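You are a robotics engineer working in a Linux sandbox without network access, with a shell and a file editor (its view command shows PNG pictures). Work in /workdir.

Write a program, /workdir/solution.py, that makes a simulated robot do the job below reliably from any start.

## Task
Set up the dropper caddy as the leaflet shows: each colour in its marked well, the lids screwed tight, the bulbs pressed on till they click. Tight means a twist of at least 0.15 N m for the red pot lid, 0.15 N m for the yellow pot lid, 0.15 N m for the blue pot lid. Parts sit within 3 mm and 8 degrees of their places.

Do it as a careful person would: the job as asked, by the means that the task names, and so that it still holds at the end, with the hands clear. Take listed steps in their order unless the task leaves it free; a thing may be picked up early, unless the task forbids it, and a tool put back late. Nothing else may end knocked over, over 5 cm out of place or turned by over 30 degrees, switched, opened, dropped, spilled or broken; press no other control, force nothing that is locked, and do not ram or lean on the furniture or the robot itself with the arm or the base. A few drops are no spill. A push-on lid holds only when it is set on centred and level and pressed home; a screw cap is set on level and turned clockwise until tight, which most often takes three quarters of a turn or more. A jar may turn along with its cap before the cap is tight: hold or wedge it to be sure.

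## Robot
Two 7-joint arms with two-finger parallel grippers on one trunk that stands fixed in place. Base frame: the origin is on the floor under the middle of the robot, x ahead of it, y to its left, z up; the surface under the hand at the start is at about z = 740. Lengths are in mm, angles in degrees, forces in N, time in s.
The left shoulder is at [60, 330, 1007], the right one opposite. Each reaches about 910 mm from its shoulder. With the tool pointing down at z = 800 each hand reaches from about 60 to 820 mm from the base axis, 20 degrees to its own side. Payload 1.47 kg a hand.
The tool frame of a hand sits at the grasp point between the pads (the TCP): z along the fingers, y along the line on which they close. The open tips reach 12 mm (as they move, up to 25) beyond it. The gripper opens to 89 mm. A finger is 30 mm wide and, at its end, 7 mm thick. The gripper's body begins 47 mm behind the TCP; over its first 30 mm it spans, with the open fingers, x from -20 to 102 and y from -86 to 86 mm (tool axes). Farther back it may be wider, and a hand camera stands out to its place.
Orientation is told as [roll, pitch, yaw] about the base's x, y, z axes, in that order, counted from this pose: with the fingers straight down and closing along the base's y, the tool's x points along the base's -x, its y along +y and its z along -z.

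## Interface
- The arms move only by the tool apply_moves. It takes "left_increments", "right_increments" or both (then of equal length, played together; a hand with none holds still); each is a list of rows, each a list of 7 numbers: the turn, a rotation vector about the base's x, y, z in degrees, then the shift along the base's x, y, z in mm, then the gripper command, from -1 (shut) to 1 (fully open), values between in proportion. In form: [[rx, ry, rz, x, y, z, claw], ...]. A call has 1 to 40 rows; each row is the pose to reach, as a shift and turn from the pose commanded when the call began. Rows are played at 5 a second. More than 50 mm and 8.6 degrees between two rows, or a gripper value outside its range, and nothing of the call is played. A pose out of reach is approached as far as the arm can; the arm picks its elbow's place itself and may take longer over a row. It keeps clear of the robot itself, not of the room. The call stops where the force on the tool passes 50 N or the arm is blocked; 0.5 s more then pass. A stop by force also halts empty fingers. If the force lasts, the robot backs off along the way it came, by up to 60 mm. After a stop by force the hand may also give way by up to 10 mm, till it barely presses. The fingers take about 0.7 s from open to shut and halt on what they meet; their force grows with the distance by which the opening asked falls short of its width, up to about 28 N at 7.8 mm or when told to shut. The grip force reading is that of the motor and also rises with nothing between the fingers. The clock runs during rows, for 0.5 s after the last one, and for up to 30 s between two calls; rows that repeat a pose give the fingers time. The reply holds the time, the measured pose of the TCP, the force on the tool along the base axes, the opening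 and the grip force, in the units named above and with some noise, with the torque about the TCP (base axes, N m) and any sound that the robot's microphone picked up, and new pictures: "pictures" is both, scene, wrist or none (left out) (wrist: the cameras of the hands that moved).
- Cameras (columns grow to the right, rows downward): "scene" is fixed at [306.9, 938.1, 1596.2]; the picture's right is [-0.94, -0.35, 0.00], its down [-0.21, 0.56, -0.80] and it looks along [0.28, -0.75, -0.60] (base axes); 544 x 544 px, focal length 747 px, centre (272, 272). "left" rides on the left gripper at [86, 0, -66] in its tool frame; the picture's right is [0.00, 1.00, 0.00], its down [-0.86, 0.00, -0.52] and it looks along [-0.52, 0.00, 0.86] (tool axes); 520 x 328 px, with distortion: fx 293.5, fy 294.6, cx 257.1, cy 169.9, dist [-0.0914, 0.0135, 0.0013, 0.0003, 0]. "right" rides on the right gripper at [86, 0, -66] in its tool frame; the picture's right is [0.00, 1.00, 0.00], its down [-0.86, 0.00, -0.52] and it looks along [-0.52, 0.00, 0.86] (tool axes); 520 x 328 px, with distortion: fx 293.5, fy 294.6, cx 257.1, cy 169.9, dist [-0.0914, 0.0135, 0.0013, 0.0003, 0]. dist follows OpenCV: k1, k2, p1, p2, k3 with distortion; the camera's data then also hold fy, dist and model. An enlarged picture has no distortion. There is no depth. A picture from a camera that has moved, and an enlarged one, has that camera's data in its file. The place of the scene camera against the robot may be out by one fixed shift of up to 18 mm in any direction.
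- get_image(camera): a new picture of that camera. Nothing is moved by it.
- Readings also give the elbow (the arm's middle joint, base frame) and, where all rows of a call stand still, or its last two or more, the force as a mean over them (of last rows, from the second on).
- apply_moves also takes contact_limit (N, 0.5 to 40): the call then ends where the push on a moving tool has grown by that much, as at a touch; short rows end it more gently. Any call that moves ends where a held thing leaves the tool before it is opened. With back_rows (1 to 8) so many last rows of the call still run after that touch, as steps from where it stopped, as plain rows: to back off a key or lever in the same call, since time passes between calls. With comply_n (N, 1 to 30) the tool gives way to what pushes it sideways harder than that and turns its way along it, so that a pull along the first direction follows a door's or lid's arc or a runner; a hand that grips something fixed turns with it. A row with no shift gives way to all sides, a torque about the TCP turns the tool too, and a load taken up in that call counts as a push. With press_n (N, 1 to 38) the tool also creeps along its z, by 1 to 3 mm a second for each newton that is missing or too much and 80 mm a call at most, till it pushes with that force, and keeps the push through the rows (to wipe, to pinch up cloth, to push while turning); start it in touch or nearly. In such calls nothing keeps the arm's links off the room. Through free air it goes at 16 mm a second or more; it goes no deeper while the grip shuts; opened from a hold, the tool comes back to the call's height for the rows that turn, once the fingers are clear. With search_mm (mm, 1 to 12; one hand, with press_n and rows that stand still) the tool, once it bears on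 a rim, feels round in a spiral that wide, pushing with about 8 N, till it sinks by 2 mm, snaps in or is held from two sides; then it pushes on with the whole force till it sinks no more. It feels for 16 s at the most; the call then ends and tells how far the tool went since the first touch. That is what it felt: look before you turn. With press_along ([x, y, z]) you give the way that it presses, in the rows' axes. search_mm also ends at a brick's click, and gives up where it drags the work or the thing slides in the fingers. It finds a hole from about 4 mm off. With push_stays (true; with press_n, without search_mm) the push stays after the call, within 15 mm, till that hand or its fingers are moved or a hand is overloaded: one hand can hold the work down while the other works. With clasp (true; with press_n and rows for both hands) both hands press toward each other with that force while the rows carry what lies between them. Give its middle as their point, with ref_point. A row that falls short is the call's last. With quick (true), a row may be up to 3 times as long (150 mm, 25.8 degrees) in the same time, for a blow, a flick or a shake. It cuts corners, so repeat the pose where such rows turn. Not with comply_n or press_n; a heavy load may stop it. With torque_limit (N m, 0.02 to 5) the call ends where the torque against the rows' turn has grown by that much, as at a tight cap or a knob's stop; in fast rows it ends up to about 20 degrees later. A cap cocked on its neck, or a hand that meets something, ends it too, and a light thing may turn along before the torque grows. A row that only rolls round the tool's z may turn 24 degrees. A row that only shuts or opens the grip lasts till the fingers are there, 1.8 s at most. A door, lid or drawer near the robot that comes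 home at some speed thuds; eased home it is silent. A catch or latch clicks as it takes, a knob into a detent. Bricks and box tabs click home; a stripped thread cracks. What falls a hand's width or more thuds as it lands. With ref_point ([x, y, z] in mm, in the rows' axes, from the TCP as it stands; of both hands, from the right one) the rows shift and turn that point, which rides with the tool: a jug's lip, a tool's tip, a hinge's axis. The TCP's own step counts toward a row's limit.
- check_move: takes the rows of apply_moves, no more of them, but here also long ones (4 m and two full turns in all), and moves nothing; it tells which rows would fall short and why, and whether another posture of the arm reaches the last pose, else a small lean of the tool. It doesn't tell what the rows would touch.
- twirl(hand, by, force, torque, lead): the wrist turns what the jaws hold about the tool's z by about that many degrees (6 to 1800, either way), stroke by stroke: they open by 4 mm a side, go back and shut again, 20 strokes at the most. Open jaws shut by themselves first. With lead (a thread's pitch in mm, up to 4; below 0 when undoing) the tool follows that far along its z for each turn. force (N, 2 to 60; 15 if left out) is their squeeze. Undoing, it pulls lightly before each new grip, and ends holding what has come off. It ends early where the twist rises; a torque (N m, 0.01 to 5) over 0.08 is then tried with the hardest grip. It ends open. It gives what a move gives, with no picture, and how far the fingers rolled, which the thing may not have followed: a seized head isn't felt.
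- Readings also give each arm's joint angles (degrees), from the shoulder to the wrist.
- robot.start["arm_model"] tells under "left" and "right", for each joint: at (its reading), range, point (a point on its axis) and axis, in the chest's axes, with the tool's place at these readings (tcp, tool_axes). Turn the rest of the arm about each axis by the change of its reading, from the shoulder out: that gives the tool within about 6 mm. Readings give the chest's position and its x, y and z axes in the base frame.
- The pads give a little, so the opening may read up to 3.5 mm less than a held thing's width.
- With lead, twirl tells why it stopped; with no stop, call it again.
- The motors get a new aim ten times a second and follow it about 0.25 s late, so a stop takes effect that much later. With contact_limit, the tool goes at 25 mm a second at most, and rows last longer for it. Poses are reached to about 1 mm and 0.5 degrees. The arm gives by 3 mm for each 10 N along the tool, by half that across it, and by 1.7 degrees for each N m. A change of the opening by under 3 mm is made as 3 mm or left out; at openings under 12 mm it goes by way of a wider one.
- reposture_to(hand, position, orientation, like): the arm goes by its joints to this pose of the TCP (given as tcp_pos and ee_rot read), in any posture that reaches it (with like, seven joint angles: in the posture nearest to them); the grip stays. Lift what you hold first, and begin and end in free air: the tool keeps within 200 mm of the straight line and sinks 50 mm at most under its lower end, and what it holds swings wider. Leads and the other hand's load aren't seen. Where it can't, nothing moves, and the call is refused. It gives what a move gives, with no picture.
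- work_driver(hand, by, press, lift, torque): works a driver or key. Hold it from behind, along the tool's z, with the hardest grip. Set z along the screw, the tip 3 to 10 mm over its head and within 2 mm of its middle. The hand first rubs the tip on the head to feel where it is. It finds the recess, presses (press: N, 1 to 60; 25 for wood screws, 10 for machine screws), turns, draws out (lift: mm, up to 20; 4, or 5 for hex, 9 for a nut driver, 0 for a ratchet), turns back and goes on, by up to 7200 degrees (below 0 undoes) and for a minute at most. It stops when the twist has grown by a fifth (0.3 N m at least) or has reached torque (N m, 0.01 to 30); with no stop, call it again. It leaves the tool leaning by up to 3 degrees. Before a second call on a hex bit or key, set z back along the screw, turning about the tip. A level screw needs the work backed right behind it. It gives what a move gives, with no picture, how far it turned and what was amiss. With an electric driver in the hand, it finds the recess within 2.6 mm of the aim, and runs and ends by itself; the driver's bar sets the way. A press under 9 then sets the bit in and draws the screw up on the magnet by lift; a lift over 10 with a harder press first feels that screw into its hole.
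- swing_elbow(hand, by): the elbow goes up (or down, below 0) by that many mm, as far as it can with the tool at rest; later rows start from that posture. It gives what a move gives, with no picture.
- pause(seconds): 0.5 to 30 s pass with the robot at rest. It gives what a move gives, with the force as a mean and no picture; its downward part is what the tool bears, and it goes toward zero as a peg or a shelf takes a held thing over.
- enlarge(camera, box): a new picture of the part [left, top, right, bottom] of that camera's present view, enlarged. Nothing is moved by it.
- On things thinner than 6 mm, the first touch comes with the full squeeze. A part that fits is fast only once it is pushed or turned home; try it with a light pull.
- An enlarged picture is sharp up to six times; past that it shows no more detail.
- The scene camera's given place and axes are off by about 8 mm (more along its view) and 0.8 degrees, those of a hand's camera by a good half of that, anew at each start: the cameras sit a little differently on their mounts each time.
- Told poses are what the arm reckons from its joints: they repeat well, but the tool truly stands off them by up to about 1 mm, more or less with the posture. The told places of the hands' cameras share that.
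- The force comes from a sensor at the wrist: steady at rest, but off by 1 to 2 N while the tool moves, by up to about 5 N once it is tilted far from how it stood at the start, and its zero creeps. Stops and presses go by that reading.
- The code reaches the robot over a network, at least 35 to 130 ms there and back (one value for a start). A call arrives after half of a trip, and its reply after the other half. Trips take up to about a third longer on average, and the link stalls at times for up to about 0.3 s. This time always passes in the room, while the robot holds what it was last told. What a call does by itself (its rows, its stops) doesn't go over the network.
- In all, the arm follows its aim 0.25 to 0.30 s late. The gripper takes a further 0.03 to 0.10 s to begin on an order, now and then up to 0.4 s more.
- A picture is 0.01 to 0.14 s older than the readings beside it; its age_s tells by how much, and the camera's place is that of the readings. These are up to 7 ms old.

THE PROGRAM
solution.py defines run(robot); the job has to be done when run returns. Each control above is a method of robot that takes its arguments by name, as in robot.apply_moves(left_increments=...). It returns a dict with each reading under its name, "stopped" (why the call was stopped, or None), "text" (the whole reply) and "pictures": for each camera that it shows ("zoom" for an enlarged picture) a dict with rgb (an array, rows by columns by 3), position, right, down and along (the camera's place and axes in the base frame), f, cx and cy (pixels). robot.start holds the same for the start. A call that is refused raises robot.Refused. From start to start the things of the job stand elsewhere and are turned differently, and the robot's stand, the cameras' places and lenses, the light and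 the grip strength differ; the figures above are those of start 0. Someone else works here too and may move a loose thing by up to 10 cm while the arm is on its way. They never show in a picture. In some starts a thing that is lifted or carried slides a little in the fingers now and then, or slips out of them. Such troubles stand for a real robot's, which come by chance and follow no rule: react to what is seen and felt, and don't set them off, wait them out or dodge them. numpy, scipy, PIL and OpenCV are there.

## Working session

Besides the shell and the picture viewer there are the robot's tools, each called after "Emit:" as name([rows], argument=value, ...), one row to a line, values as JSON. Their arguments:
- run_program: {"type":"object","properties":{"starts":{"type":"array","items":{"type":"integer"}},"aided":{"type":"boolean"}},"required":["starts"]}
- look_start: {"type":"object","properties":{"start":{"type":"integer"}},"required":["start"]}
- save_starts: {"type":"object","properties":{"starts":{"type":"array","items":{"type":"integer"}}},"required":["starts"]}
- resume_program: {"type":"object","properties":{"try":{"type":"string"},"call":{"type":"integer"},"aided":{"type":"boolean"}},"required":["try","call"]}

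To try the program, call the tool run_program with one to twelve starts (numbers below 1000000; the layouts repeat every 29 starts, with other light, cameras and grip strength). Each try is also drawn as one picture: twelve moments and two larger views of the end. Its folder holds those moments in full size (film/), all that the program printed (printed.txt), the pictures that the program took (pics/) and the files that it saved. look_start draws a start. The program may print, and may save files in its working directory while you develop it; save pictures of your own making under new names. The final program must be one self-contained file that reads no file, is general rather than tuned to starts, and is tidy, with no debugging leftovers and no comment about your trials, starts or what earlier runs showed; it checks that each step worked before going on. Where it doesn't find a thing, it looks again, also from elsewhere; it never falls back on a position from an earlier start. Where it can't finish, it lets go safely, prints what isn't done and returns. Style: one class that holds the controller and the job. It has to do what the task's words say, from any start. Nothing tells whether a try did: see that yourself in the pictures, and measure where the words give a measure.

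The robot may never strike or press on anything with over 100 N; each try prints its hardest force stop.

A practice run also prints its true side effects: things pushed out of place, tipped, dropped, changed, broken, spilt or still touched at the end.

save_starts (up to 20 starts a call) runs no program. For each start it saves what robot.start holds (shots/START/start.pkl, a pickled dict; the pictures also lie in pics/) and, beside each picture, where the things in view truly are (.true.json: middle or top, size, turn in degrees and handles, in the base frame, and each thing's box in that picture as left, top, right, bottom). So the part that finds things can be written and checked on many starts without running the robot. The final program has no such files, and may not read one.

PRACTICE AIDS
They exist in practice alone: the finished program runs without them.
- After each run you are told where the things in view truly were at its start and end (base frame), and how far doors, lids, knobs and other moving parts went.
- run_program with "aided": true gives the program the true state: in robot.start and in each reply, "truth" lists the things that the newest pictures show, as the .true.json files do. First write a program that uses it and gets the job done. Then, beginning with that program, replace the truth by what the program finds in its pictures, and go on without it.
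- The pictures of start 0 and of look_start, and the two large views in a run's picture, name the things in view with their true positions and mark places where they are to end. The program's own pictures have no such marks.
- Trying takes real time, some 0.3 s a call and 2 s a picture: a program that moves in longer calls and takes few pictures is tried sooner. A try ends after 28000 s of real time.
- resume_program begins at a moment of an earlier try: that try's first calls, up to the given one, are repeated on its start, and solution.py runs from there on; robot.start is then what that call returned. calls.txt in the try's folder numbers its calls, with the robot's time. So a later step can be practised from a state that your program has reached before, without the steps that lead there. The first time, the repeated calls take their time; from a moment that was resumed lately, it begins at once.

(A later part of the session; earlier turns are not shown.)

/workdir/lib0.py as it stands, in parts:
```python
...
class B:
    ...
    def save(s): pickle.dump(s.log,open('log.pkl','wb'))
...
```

Emit:
run_program(starts=[20,21,22,23,24,25,26,27,28,44,45,46])

```text
start 20: the program ran to its end; ended at 540 s after 284 calls; force stops 0; side effects: none; picture: runs/024_start20/film.png
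truly, at the start (base frame, mm): dropper caddy base middle [634.0, 38.0, 756.0], turned 50.0 degrees; red dye pot middle [625.0, 343.0, 779.0], turned -88.0 degrees; red dropper stem middle [701.0, -298.0, 796.0], turned -90.0 degrees; yellow dye pot middle [715.0, 340.0, 779.0], turned -98.0 degrees; yellow dropper stem middle [701.0, -236.0, 796.0], turned -90.0 degrees; blue dye pot middle [535.0, 346.0, 779.0], turned -89.0 degrees; blue dropper stem middle [702.0, -174.0, 796.0], turned -90.0 degrees; red pot lid middle [712.0, 253.0, 756.0], turned -92.0 degrees; red dropper bulb middle [525.0, -235.0, 769.0], turned -90.0 degrees; yellow pot lid middle [532.0, 258.0, 756.0], turned -92.0 degrees; yellow dropper bulb middle [590.0, -190.0, 769.0], turned -90.0 degrees; blue pot lid middle [622.0, 255.0, 756.0], turned -92.0 degrees; blue dropper bulb middle [590.0, -280.0, 769.0], turned -90.0 degrees; dropper tray middle [615.0, -235.0, 777.0], turned -90.0 degrees; yellow dough bead middle [519.0, -413.0, 762.0], turned -82.0 degrees; green dough bead middle [592.0, -415.0, 762.0], turned -176.0 degrees
truly, at the end (base frame, mm): dropper caddy base middle [534.0, 29.0, 756.0], turned 49.0 degrees; red dye pot middle [471.0, -29.0, 786.0], turned -131.0 degrees; red dropper stem middle [471.0, -29.0, 809.0], turned -25.0 degrees; yellow dye pot middle [527.0, 36.0, 786.0], turned -41.0 degrees; yellow dropper stem middle [527.0, 36.0, 809.0], turned -45.0 degrees; blue dye pot middle [583.0, 99.0, 786.0], turned -41.0 degrees; blue dropper stem middle [583.0, 100.0, 809.0], turned -64.0 degrees; red pot lid middle [471.0, -29.0, 818.0], turned 92.0 degrees; red dropper bulb middle [471.0, -29.0, 867.0], turned -66.0 degrees; yellow pot lid middle [527.0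, 36.0, 818.0], turned -41.0 degrees; yellow dropper bulb middle [527.0, 36.0, 867.0], turned -63.0 degrees; blue pot lid middle [583.0, 99.0, 818.0], turned 72.0 degrees; blue dropper bulb middle [583.0, 100.0, 867.0], turned -60.0 degrees; blue dough bead middle [514.0, -496.0, 762.0], turned -129.0 degrees; yellow dough bead middle [519.0, -413.0, 762.0], turned -82.0 degrees; blue dough bead middle [593.0, -498.0, 762.0], turned 12.0 degrees
The caddy is set up.

start 21: the program ran to its end; ended at 544 s after 291 calls; force stops 0; side effects: none; picture: runs/024_start21/film.png
truly, at the start (base frame, mm): dropper caddy base middle [641.0, 7.0, 756.0], turned -148.0 degrees; red dye pot middle [683.0, 300.0, 779.0], turned -93.0 degrees; red dropper stem middle [756.0, -314.0, 796.0], turned -97.0 degrees; yellow dye pot middle [772.0, 289.0, 779.0], turned -103.0 degrees; yellow dropper stem middle [763.0, -252.0, 796.0], turned -97.0 degrees; blue dye pot middle [594.0, 311.0, 779.0], turned -94.0 degrees; blue dropper stem middle [770.0, -190.0, 796.0], turned -97.0 degrees; red pot lid middle [762.0, 202.0, 756.0], turned -97.0 degrees; red dropper bulb middle [588.0, -232.0, 769.0], turned -97.0 degrees; yellow pot lid middle [583.0, 224.0, 756.0], turned -97.0 degrees; yellow dropper bulb middle [658.0, -194.0, 769.0], turned -97.0 degrees; blue pot lid middle [672.0, 213.0, 756.0], turned -97.0 degrees; blue dropper bulb middle [647.0, -284.0, 769.0], turned -97.0 degrees; dropper tray middle [677.0, -242.0, 777.0], turned -97.0 degrees; yellow dough bead middle [619.0, -463.0, 762.0], turned -82.0 degrees; green dough bead middle [692.0, -465.0, 762.0], turned -176.0 degrees
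truly, at the end (base frame, mm): dropper caddy base middle [561.0, -23.0, 756.0], turned -148.0 degrees; red dye pot middle [639.0, 14.0, 786.0], turned -148.0 degrees; blue dye pot middle [494.0, -77.0, 786.0], turned -58.0 degrees; blue dropper stem middle [494.0, -77.0, 809.0], turned -72.0 degrees; red pot lid middle [639.0, 14.0, 818.0], turned 65.0 degrees; yellow pot lid middle [567.0, -31.0, 818.0], turned 60.0 degrees; blue pot lid middle [494.0, -77.0, 818.0], turned 51.0 degrees; blue dropper bulb middle [494.0, -77.0, 867.0], turned -71.0 degrees; bead tray middle [728.0, -505.0, 750.0], turned -90.0 degrees
The caddy is set up.

start 22: the program ran to its end; ended at 519 s after 277 calls; force stops 0; side effects: none; picture: runs/024_start22/film.png
truly, at the start (base frame, mm): dropper caddy base middle [668.0, 51.0, 756.0], turned 19.0 degrees; red dye pot middle [660.0, 364.0, 779.0], turned -89.0 degrees; red dropper stem middle [667.0, -263.0, 796.0], turned -90.0 degrees; yellow dye pot middle [750.0, 359.0, 779.0], turned -99.0 degrees; yellow dropper stem middle [668.0, -201.0, 796.0], turned -90.0 degrees; blue dye pot middle [570.0, 368.0, 779.0], turned -90.0 degrees; blue dropper stem middle [668.0, -139.0, 796.0], turned -90.0 degrees; red pot lid middle [746.0, 271.0, 756.0], turned -93.0 degrees; red dropper bulb middle [492.0, -200.0, 769.0], turned -90.0 degrees; yellow pot lid middle [566.0, 280.0, 756.0], turned -93.0 degrees; yellow dropper bulb middle [557.0, -156.0, 769.0], turned -90.0 degrees; blue pot lid middle [656.0, 276.0, 756.0], turned -93.0 degrees; blue dropper bulb middle [557.0, -246.0, 769.0], turned -90.0 degrees; dropper tray middle [582.0, -201.0, 777.0], turned -90.0 degrees; yellow dough bead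 middle [568.0, -413.0, 762.0], turned -82.0 degrees; green dough bead middle [642.0, -415.0, 762.0], turned -176.0 degrees
truly, at the end (base frame, mm): dropper caddy base middle [538.0, 22.0, 756.0], turned 19.0 degrees; red dye pot middle [454.0, 4.0, 786.0], turned -161.0 degrees; yellow dye pot middle [535.0, 32.0, 786.0], turned -71.0 degrees; yellow dropper stem middle [535.0, 32.0, 809.0], turned -63.0 degrees; blue dye pot middle [615.0, 60.0, 786.0], turned -72.0 degrees; blue dropper stem middle [616.0, 60.0, 809.0], turned -72.0 degrees; red pot lid middle [454.0, 4.0, 818.0], turned 7.0 degrees; red dropper bulb middle [455.0, 4.0, 867.0], turned -67.0 degrees; yellow pot lid middle [535.0, 32.0, 818.0], turned 65.0 degrees; yellow dropper bulb middle [535.0, 32.0, 867.0], turned -72.0 degrees; blue pot lid middle [615.0, 60.0, 818.0], turned 71.0 degrees; blue dropper bulb middle [616.0, 60.0, 867.0], turned -66.0 degrees; blue dough bead middle [564.0, -496.0, 762.0], turned -129.0 degrees; yellow dough bead middle [568.0, -413.0, 762.0], turned -82.0 degrees; blue dough bead middle [643.0, -498.0, 762.0], turned 12.0 degrees; green dough bead middle [642.0, -415.0, 762.0], turned -176.0 degrees
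The caddy is set up.

start 23: the program ran to its end; ended at 560 s after 298 calls; force stops 0; side effects: none; picture: runs/024_start23/film.png
truly, at the start (base frame, mm): dropper caddy base middle [639.0, 27.0, 756.0], turned -168.0 degrees; red dye pot middle [649.0, 267.0, 779.0], turned -86.0 degrees; red dropper stem middle [764.0, -287.0, 796.0], turned -90.0 degrees; yellow dye pot middle [739.0, 268.0, 779.0], turned -96.0 degrees; yellow dropper stem middle [764.0, -225.0, 796.0], turned -90.0 degrees; blue dye pot middle [559.0, 267.0, 779.0], turned -87.0 degrees; blue dropper stem middle [764.0, -163.0, 796.0], turned -90.0 degrees; red pot lid middle [740.0, 180.0, 756.0], turned -90.0 degrees; red dropper bulb middle [588.0, -225.0, 769.0], turned -90.0 degrees; yellow pot lid middle [560.0, 179.0, 756.0], turned -90.0 degrees; yellow dropper bulb middle [653.0, -180.0, 769.0], turned -90.0 degrees; blue pot lid middle [650.0, 179.0, 756.0], turned -90.0 degrees; blue dropper bulb middle [653.0, -270.0, 769.0], turned -90.0 degrees; pot tray middle [649.0, 224.0, 750.0], turned -90.0 degrees; yellow dough bead middle [569.0, -413.0, 762.0], turned -82.0 degrees; dropper tray middle [678.0, -225.0, 777.0], turned -90.0 degrees
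truly, at the end (base frame, mm): dropper caddy base middle [570.0, -14.0, 756.0], turned -169.0 degrees; red dye pot middle [656.0, -8.0, 786.0], turned -79.0 degrees; red dropper stem middle [656.0, -7.0, 809.0], turned -66.0 degrees; yellow dye pot middle [572.0, -23.0, 786.0], turned -79.0 degrees; yellow dropper stem middle [572.0, -23.0, 809.0], turned -69.0 degrees; blue dye pot middle [488.0, -39.0, 786.0], turned -79.0 degrees; blue dropper stem middle [489.0, -38.0, 809.0], turned -70.0 degrees; red pot lid middle [656.0, -8.0, 818.0], turned 103.0 degrees; red dropper bulb middle [656.0, -7.0, 867.0], turned -73.0 degrees; yellow pot lid middle [572.0, -23.0, 818.0], turned 70.0 degrees; yellow dropper bulb middle [572.0, -23.0, 867.0], turned -72.0 degrees; blue pot lid middle [488.0, -39.0, 818.0], turned -56.0 degrees; blue dropper bulb middle [489.0, -38.0, 867.0], turned -64.0 degrees; bead tray middle [678.0, -455.0, 750.0], turned -90.0 degrees
The caddy is set up.

start 24: the program ran to its end; ended at 513 s after 272 calls; force stops 0; side effects: none; picture: runs/024_start24/film.png
truly, at the start (base frame, mm): dropper caddy base middle [522.0, -14.0, 756.0], turned 32.0 degrees; red dye pot middle [594.0, 299.0, 779.0], turned -89.0 degrees; red dropper stem middle [692.0, -333.0, 796.0], turned -95.0 degrees; yellow dye pot middle [684.0, 295.0, 779.0], turned -99.0 degrees; yellow dropper stem middle [697.0, -271.0, 796.0], turned -95.0 degrees; blue dye pot middle [504.0, 303.0, 779.0], turned -90.0 degrees; blue dropper stem middle [702.0, -209.0, 796.0], turned -95.0 degrees; red pot lid middle [680.0, 207.0, 756.0], turned -93.0 degrees; red dropper bulb middle [521.0, -257.0, 769.0], turned -95.0 degrees; yellow pot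 lid middle [500.0, 215.0, 756.0], turned -93.0 degrees; yellow dropper bulb middle [590.0, -217.0, 769.0], turned -95.0 degrees; blue pot lid middle [590.0, 211.0, 756.0], turned -93.0 degrees; blue dropper bulb middle [583.0, -307.0, 769.0], turned -95.0 degrees; pot tray middle [592.0, 256.0, 750.0], turned -93.0 degrees; dropper tray middle [611.0, -264.0, 777.0], turned -95.0 degrees; yellow dough bead middle [519.0, -463.0, 762.0], turned -82.0 degrees
truly, at the end (base frame, mm): dropper caddy base middle [513.0, -16.0, 756.0], turned 30.0 degrees; red dye pot middle [434.0, -49.0, 786.0], turned -150.0 degrees; yellow dye pot middle [509.0, -7.0, 786.0], turned -60.0 degrees; yellow dropper stem middle [509.0, -6.0, 809.0], turned -64.0 degrees; blue dye pot middle [582.0, 34.0, 786.0], turned -60.0 degrees; blue dropper stem middle [583.0, 34.0, 809.0], turned -71.0 degrees; red pot lid middle [434.0, -49.0, 818.0], turned 83.0 degrees; red dropper bulb middle [434.0, -49.0, 867.0], turned -65.0 degrees; yellow pot lid middle [509.0, -7.0, 818.0], turned 64.0 degrees; yellow dropper bulb middle [509.0, -6.0, 867.0], turned -69.0 degrees; blue pot lid middle [582.0, 34.0, 818.0], turned 79.0 degrees; blue dropper bulb middle [583.0, 34.0, 867.0], turned -66.0 degrees; green dough bead middle [592.0, -465.0, 762.0], turned -176.0 degrees; bead tray middle [628.0, -505.0, 750.0], turned -90.0 degrees; red dough bead middle [665.0, -461.0, 762.0], turned 90.0 degrees; pot tray middle [592.0, 256.0, 750.0], turned -93.0 degrees
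The caddy is set up.

start 25: the program ran to its end; ended at 519 s after 275 calls; force stops 0; side effects: none; picture: runs/024_start25/film.png
truly, at the start (base frame, mm): dropper caddy base middle [455.0, 98.0, 756.0], turned -8.0 degrees; red dye pot middle [624.0, 350.0, 779.0], turned -88.0 degrees; red dropper stem middle [675.0, -168.0, 796.0], turned -75.0 degrees; yellow dye pot middle [714.0, 347.0, 779.0], turned -98.0 degrees; yellow dropper stem middle [660.0, -108.0, 796.0], turned -75.0 degrees; blue dye pot middle [534.0, 354.0, 779.0], turned -89.0 degrees; blue dropper stem middle [644.0, -48.0, 796.0], turned -75.0 degrees; red pot lid middle [710.0, 259.0, 756.0], turned -92.0 degrees; red dropper bulb middle [489.0, -152.0, 769.0], turned -75.0 degrees; yellow pot lid middle [530.0, 266.0, 756.0], turned -92.0 degrees; yellow dropper bulb middle [541.0, -92.0, 769.0], turned -75.0 degrees; blue pot lid middle [620.0, 262.0, 756.0], turned -92.0 degrees; blue dropper bulb middle [564.0, -179.0, 769.0], turned -75.0 degrees; dropper tray middle [577.0, -130.0, 777.0], turned -75.0 degrees; pot tray middle [622.0, 307.0, 750.0], turned -92.0 degrees; yellow dough bead middle [518.0, -413.0, 762.0], turned -82.0 degrees
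truly, at the end (base frame, mm): dropper caddy base middle [455.0, 97.0, 756.0], turned -11.0 degrees; red dye pot middle [374.0, 122.0, 786.0], turned -101.0 degrees; red dropper stem middle [374.0, 123.0, 809.0], turned -22.0 degrees; yellow dye pot middle [457.0, 107.0, 786.0], turned -101.0 degrees; yellow dropper stem middle [457.0, 107.0, 809.0], turned -47.0 degrees; blue dye pot middle [541.0, 91.0, 786.0], turned -101.0 degrees; blue dropper stem middle [542.0, 91.0, 809.0], turned -60.0 degrees; red pot lid middle [374.0, 122.0, 818.0], turned -110.0 degrees; red dropper bulb middle [374.0, 123.0, 867.0], turned -45.0 degrees; yellow pot lid middle [457.0, 107.0, 818.0], turned 82.0 degrees; yellow dropper bulb middle [457.0, 107.0, 867.0], turned -54.0 degrees; blue pot lid middle [541.0, 91.0, 818.0], turned 69.0 degrees; blue dropper bulb middle [542.0, 91.0, 867.0], turned -51.0 degrees; blue dough bead middle [514.0, -496.0, 762.0], turned -129.0 degrees; yellow dough bead middle [518.0, -413.0, 762.0], turned -82.0 degrees; blue dough bead middle [593.0, -498.0, 762.0], turned 12.0 degrees
The caddy is set up.

start 26: the program ran to its end; ended at 504 s after 286 calls; force stops 0; side effects: none; picture: runs/024_start26/film.png
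truly, at the start (base frame, mm): dropper caddy base middle [628.0, 86.0, 756.0], turned -176.0 degrees; red dye pot middle [557.0, 330.0, 779.0], turned -90.0 degrees; red dropper stem middle [641.0, -166.0, 796.0], turned -90.0 degrees; yellow dye pot middle [647.0, 324.0, 779.0], turned -100.0 degrees; yellow dropper stem middle [641.0, -104.0, 796.0], turned -90.0 degrees; blue dye pot middle [467.0, 335.0, 779.0], turned -91.0 degrees; blue dropper stem middle [641.0, -42.0, 796.0], turned -90.0 degrees; red pot lid middle [641.0, 236.0, 756.0], turned -94.0 degrees; red dropper bulb middle [465.0, -104.0, 769.0], turned -90.0 degrees; yellow pot lid middle [462.0, 247.0, 756.0], turned -94.0 degrees; yellow dropper bulb middle [530.0, -59.0, 769.0], turned -90.0 degrees; blue pot lid middle [551.0, 242.0, 756.0], turned -94.0 degrees; blue dropper bulb middle [530.0, -149.0, 769.0], turned -90.0 degrees; dropper tray middle [555.0, -104.0, 777.0], turned -90.0 degrees; pot tray middle [554.0, 287.0, 750.0], turned -94.0 degrees; yellow dough bead middle [518.0, -413.0, 762.0], turned -82.0 degrees
truly, at the end (base frame, mm): dropper caddy base middle [509.0, 88.0, 756.0], turned -177.0 degrees; red dye pot middle [594.0, 84.0, 786.0], turned -87.0 degrees; red dropper stem middle [594.0, 84.0, 809.0], turned -69.0 degrees; yellow dye pot middle [510.0, 79.0, 786.0], turned -87.0 degrees; yellow dropper stem middle [510.0, 79.0, 809.0], turned -69.0 degrees; blue dye pot middle [425.0, 74.0, 786.0], turned -87.0 degrees; blue dropper stem middle [425.0, 74.0, 809.0], turned -98.0 degrees; red pot lid middle [594.0, 84.0, 818.0], turned 75.0 degrees; red dropper bulb middle [594.0, 84.0, 867.0], turned -82.0 degrees; yellow pot lid middle [510.0, 79.0, 818.0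], turned 68.0 degrees; yellow dropper bulb middle [510.0, 79.0, 867.0], turned -79.0 degrees; blue pot lid middle [425.0, 74.0, 818.0], turned 64.0 degrees; blue dropper bulb middle [425.0, 74.0, 867.0], turned -62.0 degrees; bead tray middle [628.0, -455.0, 750.0], turned -90.0 degrees; pot tray middle [554.0, 287.0, 750.0], turned -94.0 degrees
The caddy is set up.

start 27: the program ran to its end; ended at 551 s after 293 calls; force stops 0; side effects: none; picture: runs/024_start27/film.png
truly, at the start (base frame, mm): dropper caddy base middle [627.0, 98.0, 756.0], turned 136.0 degrees; red dye pot middle [672.0, 414.0, 779.0], turned -89.0 degrees; red dropper stem middle [723.0, -238.0, 796.0], turned -97.0 degrees; yellow dye pot middle [762.0, 408.0, 779.0], turned -99.0 degrees; yellow dropper stem middle [731.0, -176.0, 796.0], turned -97.0 degrees; blue dye pot middle [583.0, 419.0, 779.0], turned -90.0 degrees; blue dropper stem middle [738.0, -114.0, 796.0], turned -97.0 degrees; red pot lid middle [757.0, 321.0, 756.0], turned -93.0 degrees; red dropper bulb middle [556.0, -155.0, 769.0], turned -97.0 degrees; yellow pot lid middle [577.0, 331.0, 756.0], turned -93.0 degrees; yellow dropper bulb middle [626.0, -118.0, 769.0], turned -97.0 degrees; blue pot lid middle [667.0, 326.0, 756.0], turned -93.0 degrees; blue dropper bulb middle [615.0, -208.0, 769.0], turned -97.0 degrees; dropper tray middle [645.0, -166.0, 777.0], turned -97.0 degrees; yellow dough bead middle [569.0, -363.0, 762.0], turned -82.0 degrees; green dough bead middle [642.0, -365.0, 762.0], turned -176.0 degrees
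truly, at the end (base frame, mm): dropper caddy base middle [575.0, 98.0, 756.0], turned 133.0 degrees; red dye pot middle [626.0, 28.0, 786.0], turned -137.0 degrees; red dropper stem middle [627.0, 28.0, 809.0], turned -71.0 degrees; yellow dye pot middle [568.0, 90.0, 786.0], turned -137.0 degrees; yellow dropper stem middle [569.0, 91.0, 809.0], turned -69.0 degrees; blue dye pot middle [509.0, 152.0, 786.0], turned -137.0 degrees; blue dropper stem middle [509.0, 152.0, 809.0], turned -68.0 degrees; red pot lid middle [626.0, 28.0, 818.0], turned 103.0 degrees; red dropper bulb middle [627.0, 28.0, 867.0], turned -84.0 degrees; yellow pot lid middle [568.0, 90.0, 818.0], turned -60.0 degrees; yellow dropper bulb middle [569.0, 91.0, 867.0], turned -79.0 degrees; blue pot lid middle [509.0, 152.0, 818.0], turned 62.0 degrees; blue dropper bulb middle [509.0, 152.0, 867.0], turned -61.0 degrees; blue dough bead middle [564.0, -446.0, 762.0], turned -129.0 degrees; yellow dough bead middle [569.0, -363.0, 762.0], turned -82.0 degrees; blue dough bead middle [643.0, -448.0, 762.0], turned 12.0 degrees
The caddy is set up.

start 28: the program ran to its end; ended at 527 s after 286 calls; force stops 0; side effects: none; picture: runs/024_start28/film.png
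truly, at the start (base frame, mm): dropper caddy base middle [604.0, 43.0, 756.0], turned 147.0 degrees; red dye pot middle [530.0, 348.0, 779.0], turned -93.0 degrees; red dropper stem middle [695.0, -279.0, 796.0], turned -89.0 degrees; yellow dye pot middle [619.0, 337.0, 779.0], turned -103.0 degrees; yellow dropper stem middle [694.0, -217.0, 796.0], turned -89.0 degrees; blue dye pot middle [441.0, 359.0, 779.0], turned -94.0 degrees; blue dropper stem middle [693.0, -155.0, 796.0], turned -89.0 degrees; red pot lid middle [608.0, 250.0, 756.0], turned -97.0 degrees; red dropper bulb middle [518.0, -220.0, 769.0], turned -89.0 degrees; yellow pot lid middle [430.0, 272.0, 756.0], turned -97.0 degrees; yellow dropper bulb middle [583.0, -174.0, 769.0], turned -89.0 degrees; blue pot lid middle [519.0, 261.0, 756.0], turned -97.0 degrees; blue dropper bulb middle [584.0, -264.0, 769.0], turned -89.0 degrees; dropper tray middle [608.0, -218.0, 777.0], turned -89.0 degrees; pot tray middle [525.0, 305.0, 750.0], turned -97.0 degrees; yellow dough bead middle [519.0, -413.0, 762.0], turned -82.0 degrees
truly, at the end (base frame, mm): dropper caddy base middle [583.0, 43.0, 756.0], turned 146.0 degrees; red dye pot middle [648.0, -13.0, 786.0], turned -124.0 degrees; red dropper stem middle [649.0, -13.0, 809.0], turned -65.0 degrees; yellow dye pot middle [577.0, 35.0, 786.0], turned -124.0 degrees; yellow dropper stem middle [578.0, 35.0, 809.0], turned -63.0 degrees; blue dye pot middle [507.0, 82.0, 786.0], turned -124.0 degrees; blue dropper stem middle [508.0, 82.0, 809.0], turned -62.0 degrees; red pot lid middle [648.0, -13.0, 818.0], turned 59.0 degrees; red dropper bulb middle [649.0, -13.0, 867.0], turned -73.0 degrees; yellow pot lid middle [577.0, 35.0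, 818.0], turned 61.0 degrees; yellow dropper bulb middle [578.0, 35.0, 867.0], turned -69.0 degrees; blue pot lid middle [507.0, 82.0, 818.0], turned 64.0 degrees; blue dropper bulb middle [508.0, 82.0, 867.0], turned -56.0 degrees; blue dough bead middle [514.0, -496.0, 762.0], turned -129.0 degrees; yellow dough bead middle [519.0, -413.0, 762.0], turned -82.0 degrees; blue dough bead middle [593.0, -498.0, 762.0], turned 12.0 degrees
The caddy is set up.

start 44: the program ran to its end; ended at 503 s after 275 calls; force stops 0; side effects: none; picture: runs/024_start44/film.png
truly, at the start (base frame, mm): dropper caddy base middle [624.0, 109.0, 756.0], turned 35.0 degrees; red dye pot middle [615.0, 417.0, 779.0], turned -87.0 degrees; red dropper stem middle [760.0, -211.0, 796.0], turned -88.0 degrees; yellow dye pot middle [705.0, 416.0, 779.0], turned -97.0 degrees; yellow dropper stem middle [758.0, -149.0, 796.0], turned -88.0 degrees; blue dye pot middle [525.0, 418.0, 779.0], turned -88.0 degrees; blue dropper stem middle [756.0, -87.0, 796.0], turned -88.0 degrees; red pot lid middle [704.0, 328.0, 756.0], turned -91.0 degrees; red dropper bulb middle [582.0, -155.0, 769.0], turned -88.0 degrees; yellow pot lid middle [524.0, 330.0, 756.0], turned -91.0 degrees; yellow dropper bulb middle [645.0, -107.0, 769.0], turned -88.0 degrees; blue pot lid middle [614.0, 329.0, 756.0], turned -91.0 degrees; blue dropper bulb middle [648.0, -197.0, 769.0], turned -88.0 degrees; yellow dough bead middle [568.0, -363.0, 762.0], turned -82.0 degrees; dropper tray middle [672.0, -152.0, 777.0], turned -88.0 degrees; green dough bead middle [642.0, -365.0, 762.0], turned -176.0 degrees
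truly, at the end (base frame, mm): dropper caddy base middle [514.0, 49.0, 756.0], turned 34.0 degrees; red dye pot middle [438.0, 10.0, 786.0], turned -146.0 degrees; red dropper stem middle [438.0, 10.0, 809.0], turned -81.0 degrees; yellow dye pot middle [509.0, 57.0, 786.0], turned -56.0 degrees; yellow dropper stem middle [508.0, 57.0, 809.0], turned -61.0 degrees; blue dye pot middle [579.0, 105.0, 786.0], turned -56.0 degrees; blue dropper stem middle [579.0, 105.0, 809.0], turned -58.0 degrees; red pot lid middle [438.0, 10.0, 818.0], turned 93.0 degrees; red dropper bulb middle [438.0, 10.0, 867.0], turned -62.0 degrees; yellow pot lid middle [509.0, 57.0, 818.0], turned 57.0 degrees; yellow dropper bulb middle [508.0, 57.0, 867.0], turned -63.0 degrees; blue pot lid middle [579.0, 105.0, 818.0], turned 56.0 degrees; blue dropper bulb middle [579.0, 105.0, 867.0], turned -61.0 degrees; blue dough bead middle [564.0, -446.0, 762.0], turned -129.0 degrees; yellow dough bead middle [568.0, -363.0, 762.0], turned -82.0 degrees; blue dough bead middle [643.0, -448.0, 762.0], turned 12.0 degrees
The caddy is set up.

start 45: the program ran to its end; ended at 497 s after 270 calls; force stops 0; side effects: none; picture: runs/024_start45/film.png
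truly, at the start (base frame, mm): dropper caddy base middle [447.0, 150.0, 756.0], turned -130.0 degrees; red dye pot middle [568.0, 473.0, 779.0], turned -86.0 degrees; red dropper stem middle [705.0, -170.0, 796.0], turned -90.0 degrees; yellow dye pot middle [658.0, 473.0, 779.0], turned -96.0 degrees; yellow dropper stem middle [705.0, -108.0, 796.0], turned -90.0 degrees; blue dye pot middle [478.0, 472.0, 779.0], turned -87.0 degrees; blue dropper stem middle [704.0, -46.0, 796.0], turned -90.0 degrees; red pot lid middle [658.0, 385.0, 756.0], turned -90.0 degrees; red dropper bulb middle [529.0, -109.0, 769.0], turned -90.0 degrees; yellow pot lid middle [478.0, 384.0, 756.0], turned -90.0 degrees; yellow dropper bulb middle [594.0, -63.0, 769.0], turned -90.0 degrees; blue pot lid middle [568.0, 385.0, 756.0], turned -90.0 degrees; blue dropper bulb middle [594.0, -153.0, 769.0], turned -90.0 degrees; dropper tray middle [619.0, -108.0, 777.0], turned -90.0 degrees; pot tray middle [568.0, 430.0, 750.0], turned -90.0 degrees; yellow dough bead middle [519.0, -313.0, 762.0], turned -82.0 degrees
truly, at the end (base frame, mm): dropper caddy base middle [447.0, 150.0, 756.0], turned -130.0 degrees; red dye pot middle [510.0, 208.0, 786.0], turned -130.0 degrees; red dropper stem middle [510.0, 208.0, 809.0], turned -84.0 degrees; yellow dye pot middle [455.0, 143.0, 786.0], turned -41.0 degrees; yellow dropper stem middle [455.0, 144.0, 809.0], turned -74.0 degrees; blue dye pot middle [400.0, 79.0, 786.0], turned -40.0 degrees; blue dropper stem middle [400.0, 79.0, 809.0], turned -78.0 degrees; red pot lid middle [510.0, 208.0, 818.0], turned 31.0 degrees; red dropper bulb middle [510.0, 208.0, 867.0], turned -65.0 degrees; yellow pot lid middle [455.0,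 143.0, 818.0], turned 61.0 degrees; yellow dropper bulb middle [455.0, 144.0, 867.0], turned -67.0 degrees; blue pot lid middle [400.0, 79.0, 818.0], turned 52.0 degrees; blue dropper bulb middle [400.0, 79.0, 867.0], turned -53.0 degrees; blue dough bead middle [514.0, -396.0, 762.0], turned -129.0 degrees; pot tray middle [568.0, 430.0, 750.0], turned -90.0 degrees; yellow dough bead middle [519.0, -313.0, 762.0], turned -82.0 degrees
The caddy is set up.

start 46: the program ran to its end; ended at 565 s after 291 calls; force stops 0; side effects: none; picture: runs/024_start46/film.png
truly, at the start (base frame, mm): dropper caddy base middle [689.0, 108.0, 756.0], turned 159.0 degrees; red dye pot middle [672.0, 388.0, 779.0], turned -85.0 degrees; red dropper stem middle [709.0, -220.0, 796.0], turned -93.0 degrees; yellow dye pot middle [762.0, 389.0, 779.0], turned -95.0 degrees; yellow dropper stem middle [713.0, -158.0, 796.0], turned -93.0 degrees; blue dye pot middle [582.0, 387.0, 779.0], turned -86.0 degrees; blue dropper stem middle [716.0, -96.0, 796.0], turned -93.0 degrees; red pot lid middle [763.0, 301.0, 756.0], turned -89.0 degrees; red dropper bulb middle [537.0, -148.0, 769.0], turned -93.0 degrees; yellow pot lid middle [583.0, 299.0, 756.0], turned -89.0 degrees; yellow dropper bulb middle [605.0, -106.0, 769.0], turned -93.0 degrees; blue pot lid middle [673.0, 300.0, 756.0], turned -89.0 degrees; blue dropper bulb middle [599.0, -196.0, 769.0], turned -93.0 degrees; dropper tray middle [627.0, -153.0, 777.0], turned -93.0 degrees; yellow dough bead middle [569.0, -363.0, 762.0], turned -82.0 degrees; green dough bead middle [642.0, -365.0, 762.0], turned -176.0 degrees
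truly, at the end (base frame, mm): dropper caddy base middle [553.0, 74.0, 756.0], turned 158.0 degrees; red dye pot middle [629.0, 33.0, 786.0], turned -112.0 degrees; red dropper stem middle [630.0, 34.0, 809.0], turned -71.0 degrees; yellow dye pot middle [550.0, 65.0, 786.0], turned -112.0 degrees; yellow dropper stem middle [551.0, 65.0, 809.0], turned -69.0 degrees; blue dye pot middle [471.0, 96.0, 786.0], turned -112.0 degrees; blue dropper stem middle [472.0, 97.0, 809.0], turned -66.0 degrees; red pot lid middle [629.0, 33.0, 818.0], turned 64.0 degrees; red dropper bulb middle [630.0, 34.0, 867.0], turned -82.0 degrees; yellow pot lid middle [550.0, 65.0, 818.0], turned 65.0 degrees; yellow dropper bulb middle [551.0, 65.0, 867.0], turned -77.0 degrees; blue pot lid middle [471.0, 96.0, 818.0], turned 64.0 degrees; blue dropper bulb middle [472.0, 97.0, 867.0], turned -59.0 degrees; blue dough bead middle [564.0, -446.0, 762.0], turned -129.0 degrees; yellow dough bead middle [569.0, -363.0, 762.0], turned -82.0 degrees; blue dough bead middle [643.0, -448.0, 762.0], turned 12.0 degrees
The caddy is set up.
```

```bash
cd /workdir && cmp solution.py old/final_v2.py && cmp solution.py runs/024_start21/solution.py && echo "solution.py is the tested file"; ls runs/024_start21/film runs/024_start21/pics | head -40; ls runs/024_start21/pics | tail -6; sed -n '95,112p' runs/024_start21/calls.txt | cut -c1-220; tail -12 runs/024_start21/calls.txt | cut -c1-200
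```

```text
solution.py is the tested file
runs/024_start21/film:
00_0s.png
01_26s.png
02_56s.png
03_79s.png
04_106s.png
05_138s.png
06_175s.png
07_222s.png
08_283s.png
09_360s.png
10_451s.png
11_544s.png

runs/024_start21/pics:
000_left.json
000_left.png
000_right.json
000_right.png
000_scene.json
000_scene.png
006_zoom.json
006_zoom.png
009_zoom.json
009_zoom.png
011_zoom.json
011_zoom.png
014_zoom.json
014_zoom.png
018_zoom.json
018_zoom.png
020_zoom.json
020_zoom.png
023_zoom.json
023_zoom.png
025_zoom.json
025_zoom.png
028_zoom.json
028_zoom.png
030_zoom.json
321_zoom.json
321_zoom.png
323_zoom.json
323_zoom.png
331_zoom.json
331_zoom.png
95 175.2 s apply_moves
96 176.1 s apply_moves
97 177.9 s apply_moves
98 183.7 s apply_moves
99 186.9 s apply_moves
100 189.1 s apply_moves
101 190.7 s apply_moves
102 197.5 s apply_moves
103 198.5 s apply_moves
104 199.9 s apply_moves
105 204.0 s apply_moves
106 205.0 s apply_moves
107 206.0 s apply_moves
108 207.0 s apply_moves
109 208.0 s apply_moves
110 209.0 s apply_moves
111 210.0 s apply_moves
112 211.0 s apply_moves
280 511.9 s apply_moves
281 511.9 s enlarge
282 513.4 s apply_moves
283 515.2 s apply_moves
284 532.6 s apply_moves
285 534.4 s apply_moves
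286 536.4 s apply_moves
287 537.8 s apply_moves
288 537.9 s enlarge
289 538.9 s apply_moves
290 540.1 s apply_moves
291 543.7 s apply_moves
```

View /workdir/runs/024_start21/film.png

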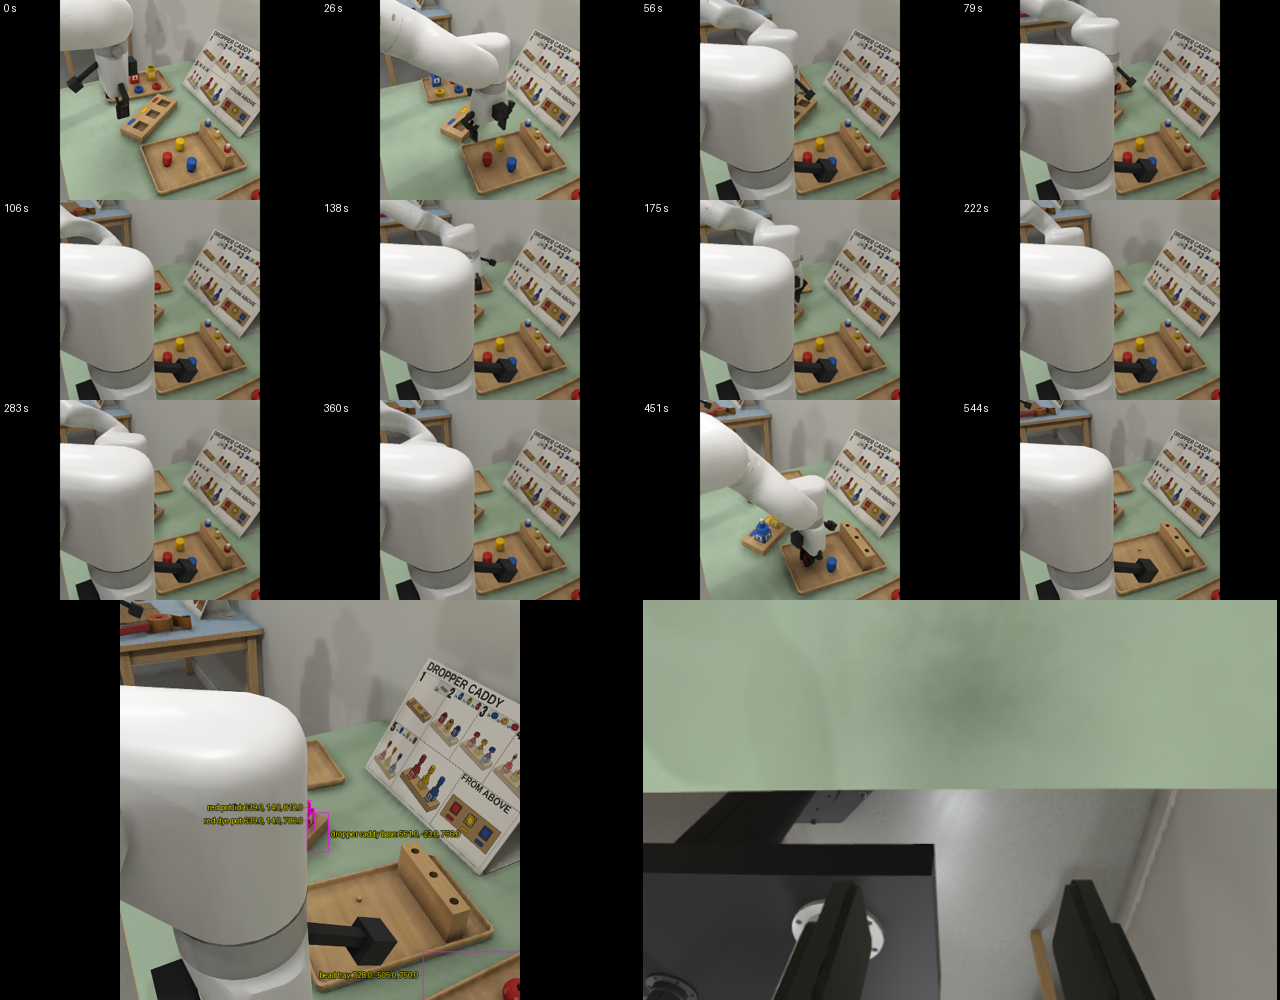

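```bash
cd /workdir && python3 - <<'E'
import glob
from PIL import Image, ImageDraw
W,H=312,197
sheet=Image.new('RGB',(W*5,H*6+0))
for r,(s,lo,hi) in enumerate([(21,-20,-15),(21,-15,-10),(21,-10,-5),(21,-5,None),(22,-5,None),(24,-5,None)]):
    fs=sorted(glob.glob(f'runs/024_start{s}/pics/*_zoom.png'))[lo:hi]
    for c,f in enumerate(fs):
        im=Image.open(f).convert('RGB').resize((W,H)); ImageDraw.Draw(im).text((3,3),f'{s} {f[-12:-9]}',fill=(255,0,255)); sheet.paste(im,(c*W,r*H))
sheet.save('v/end024.png')
E
```

```text
(no output)
```

View /workdir/v/end024.png

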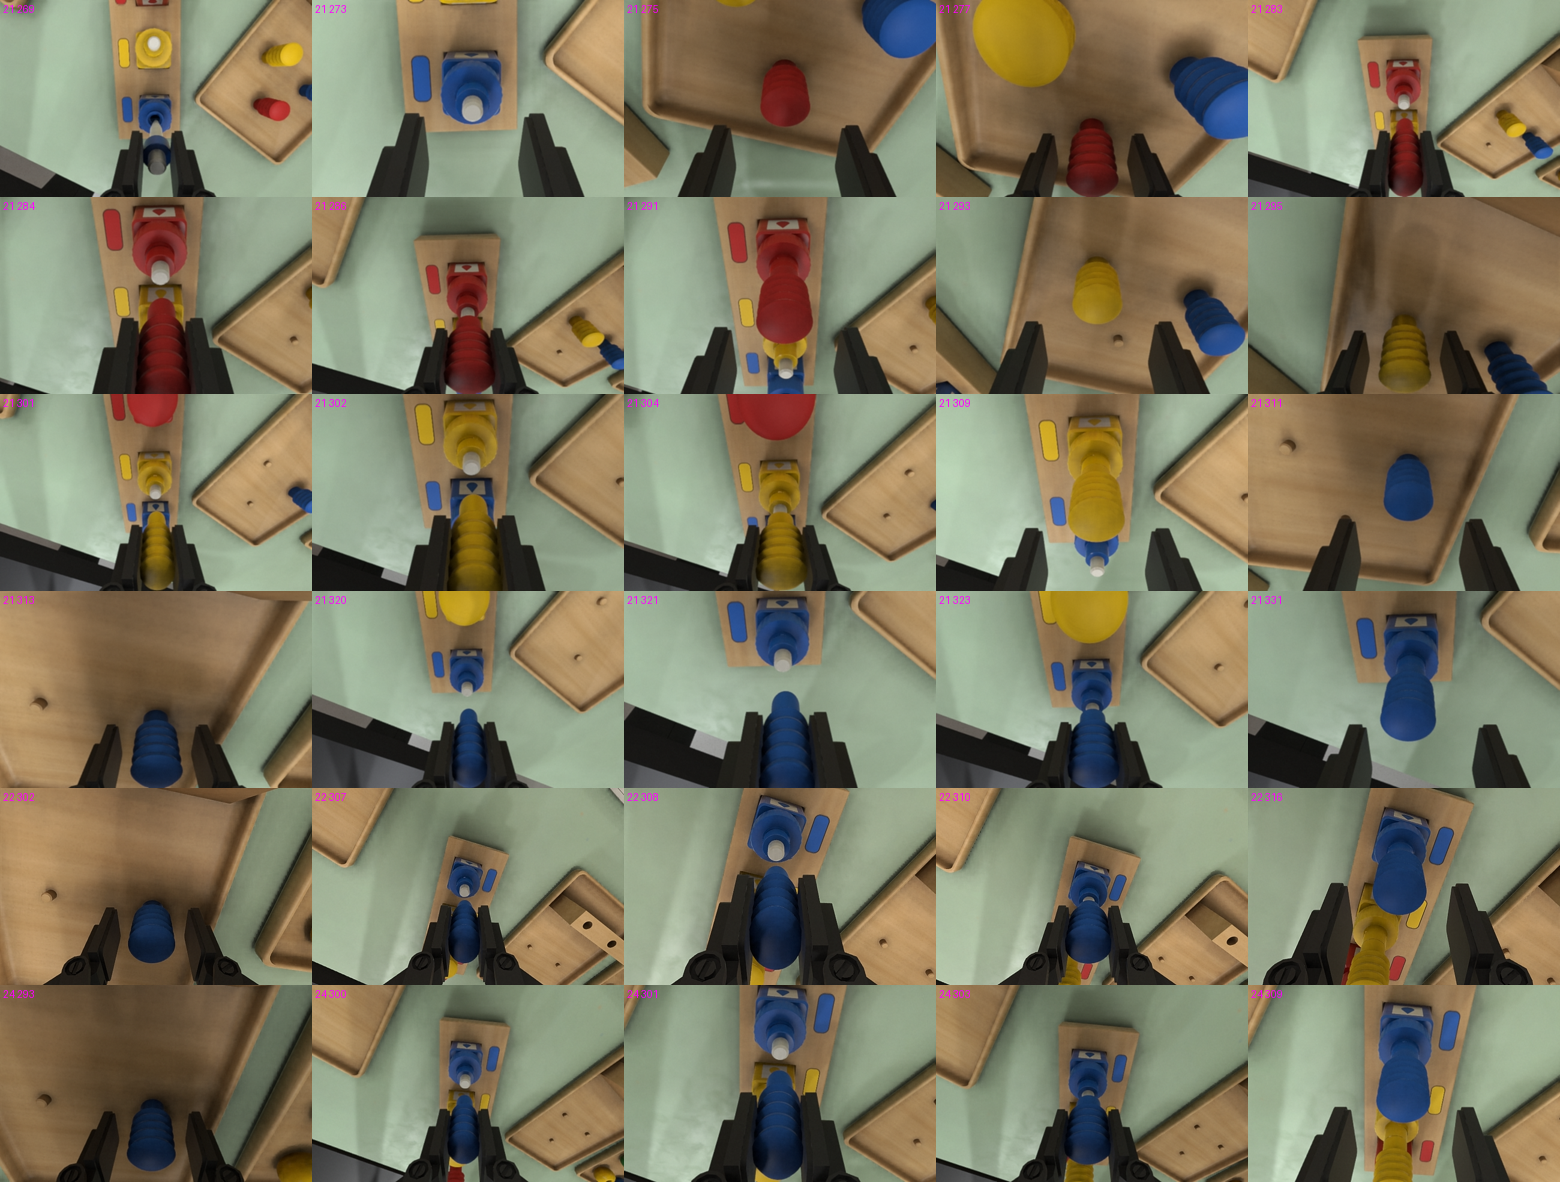

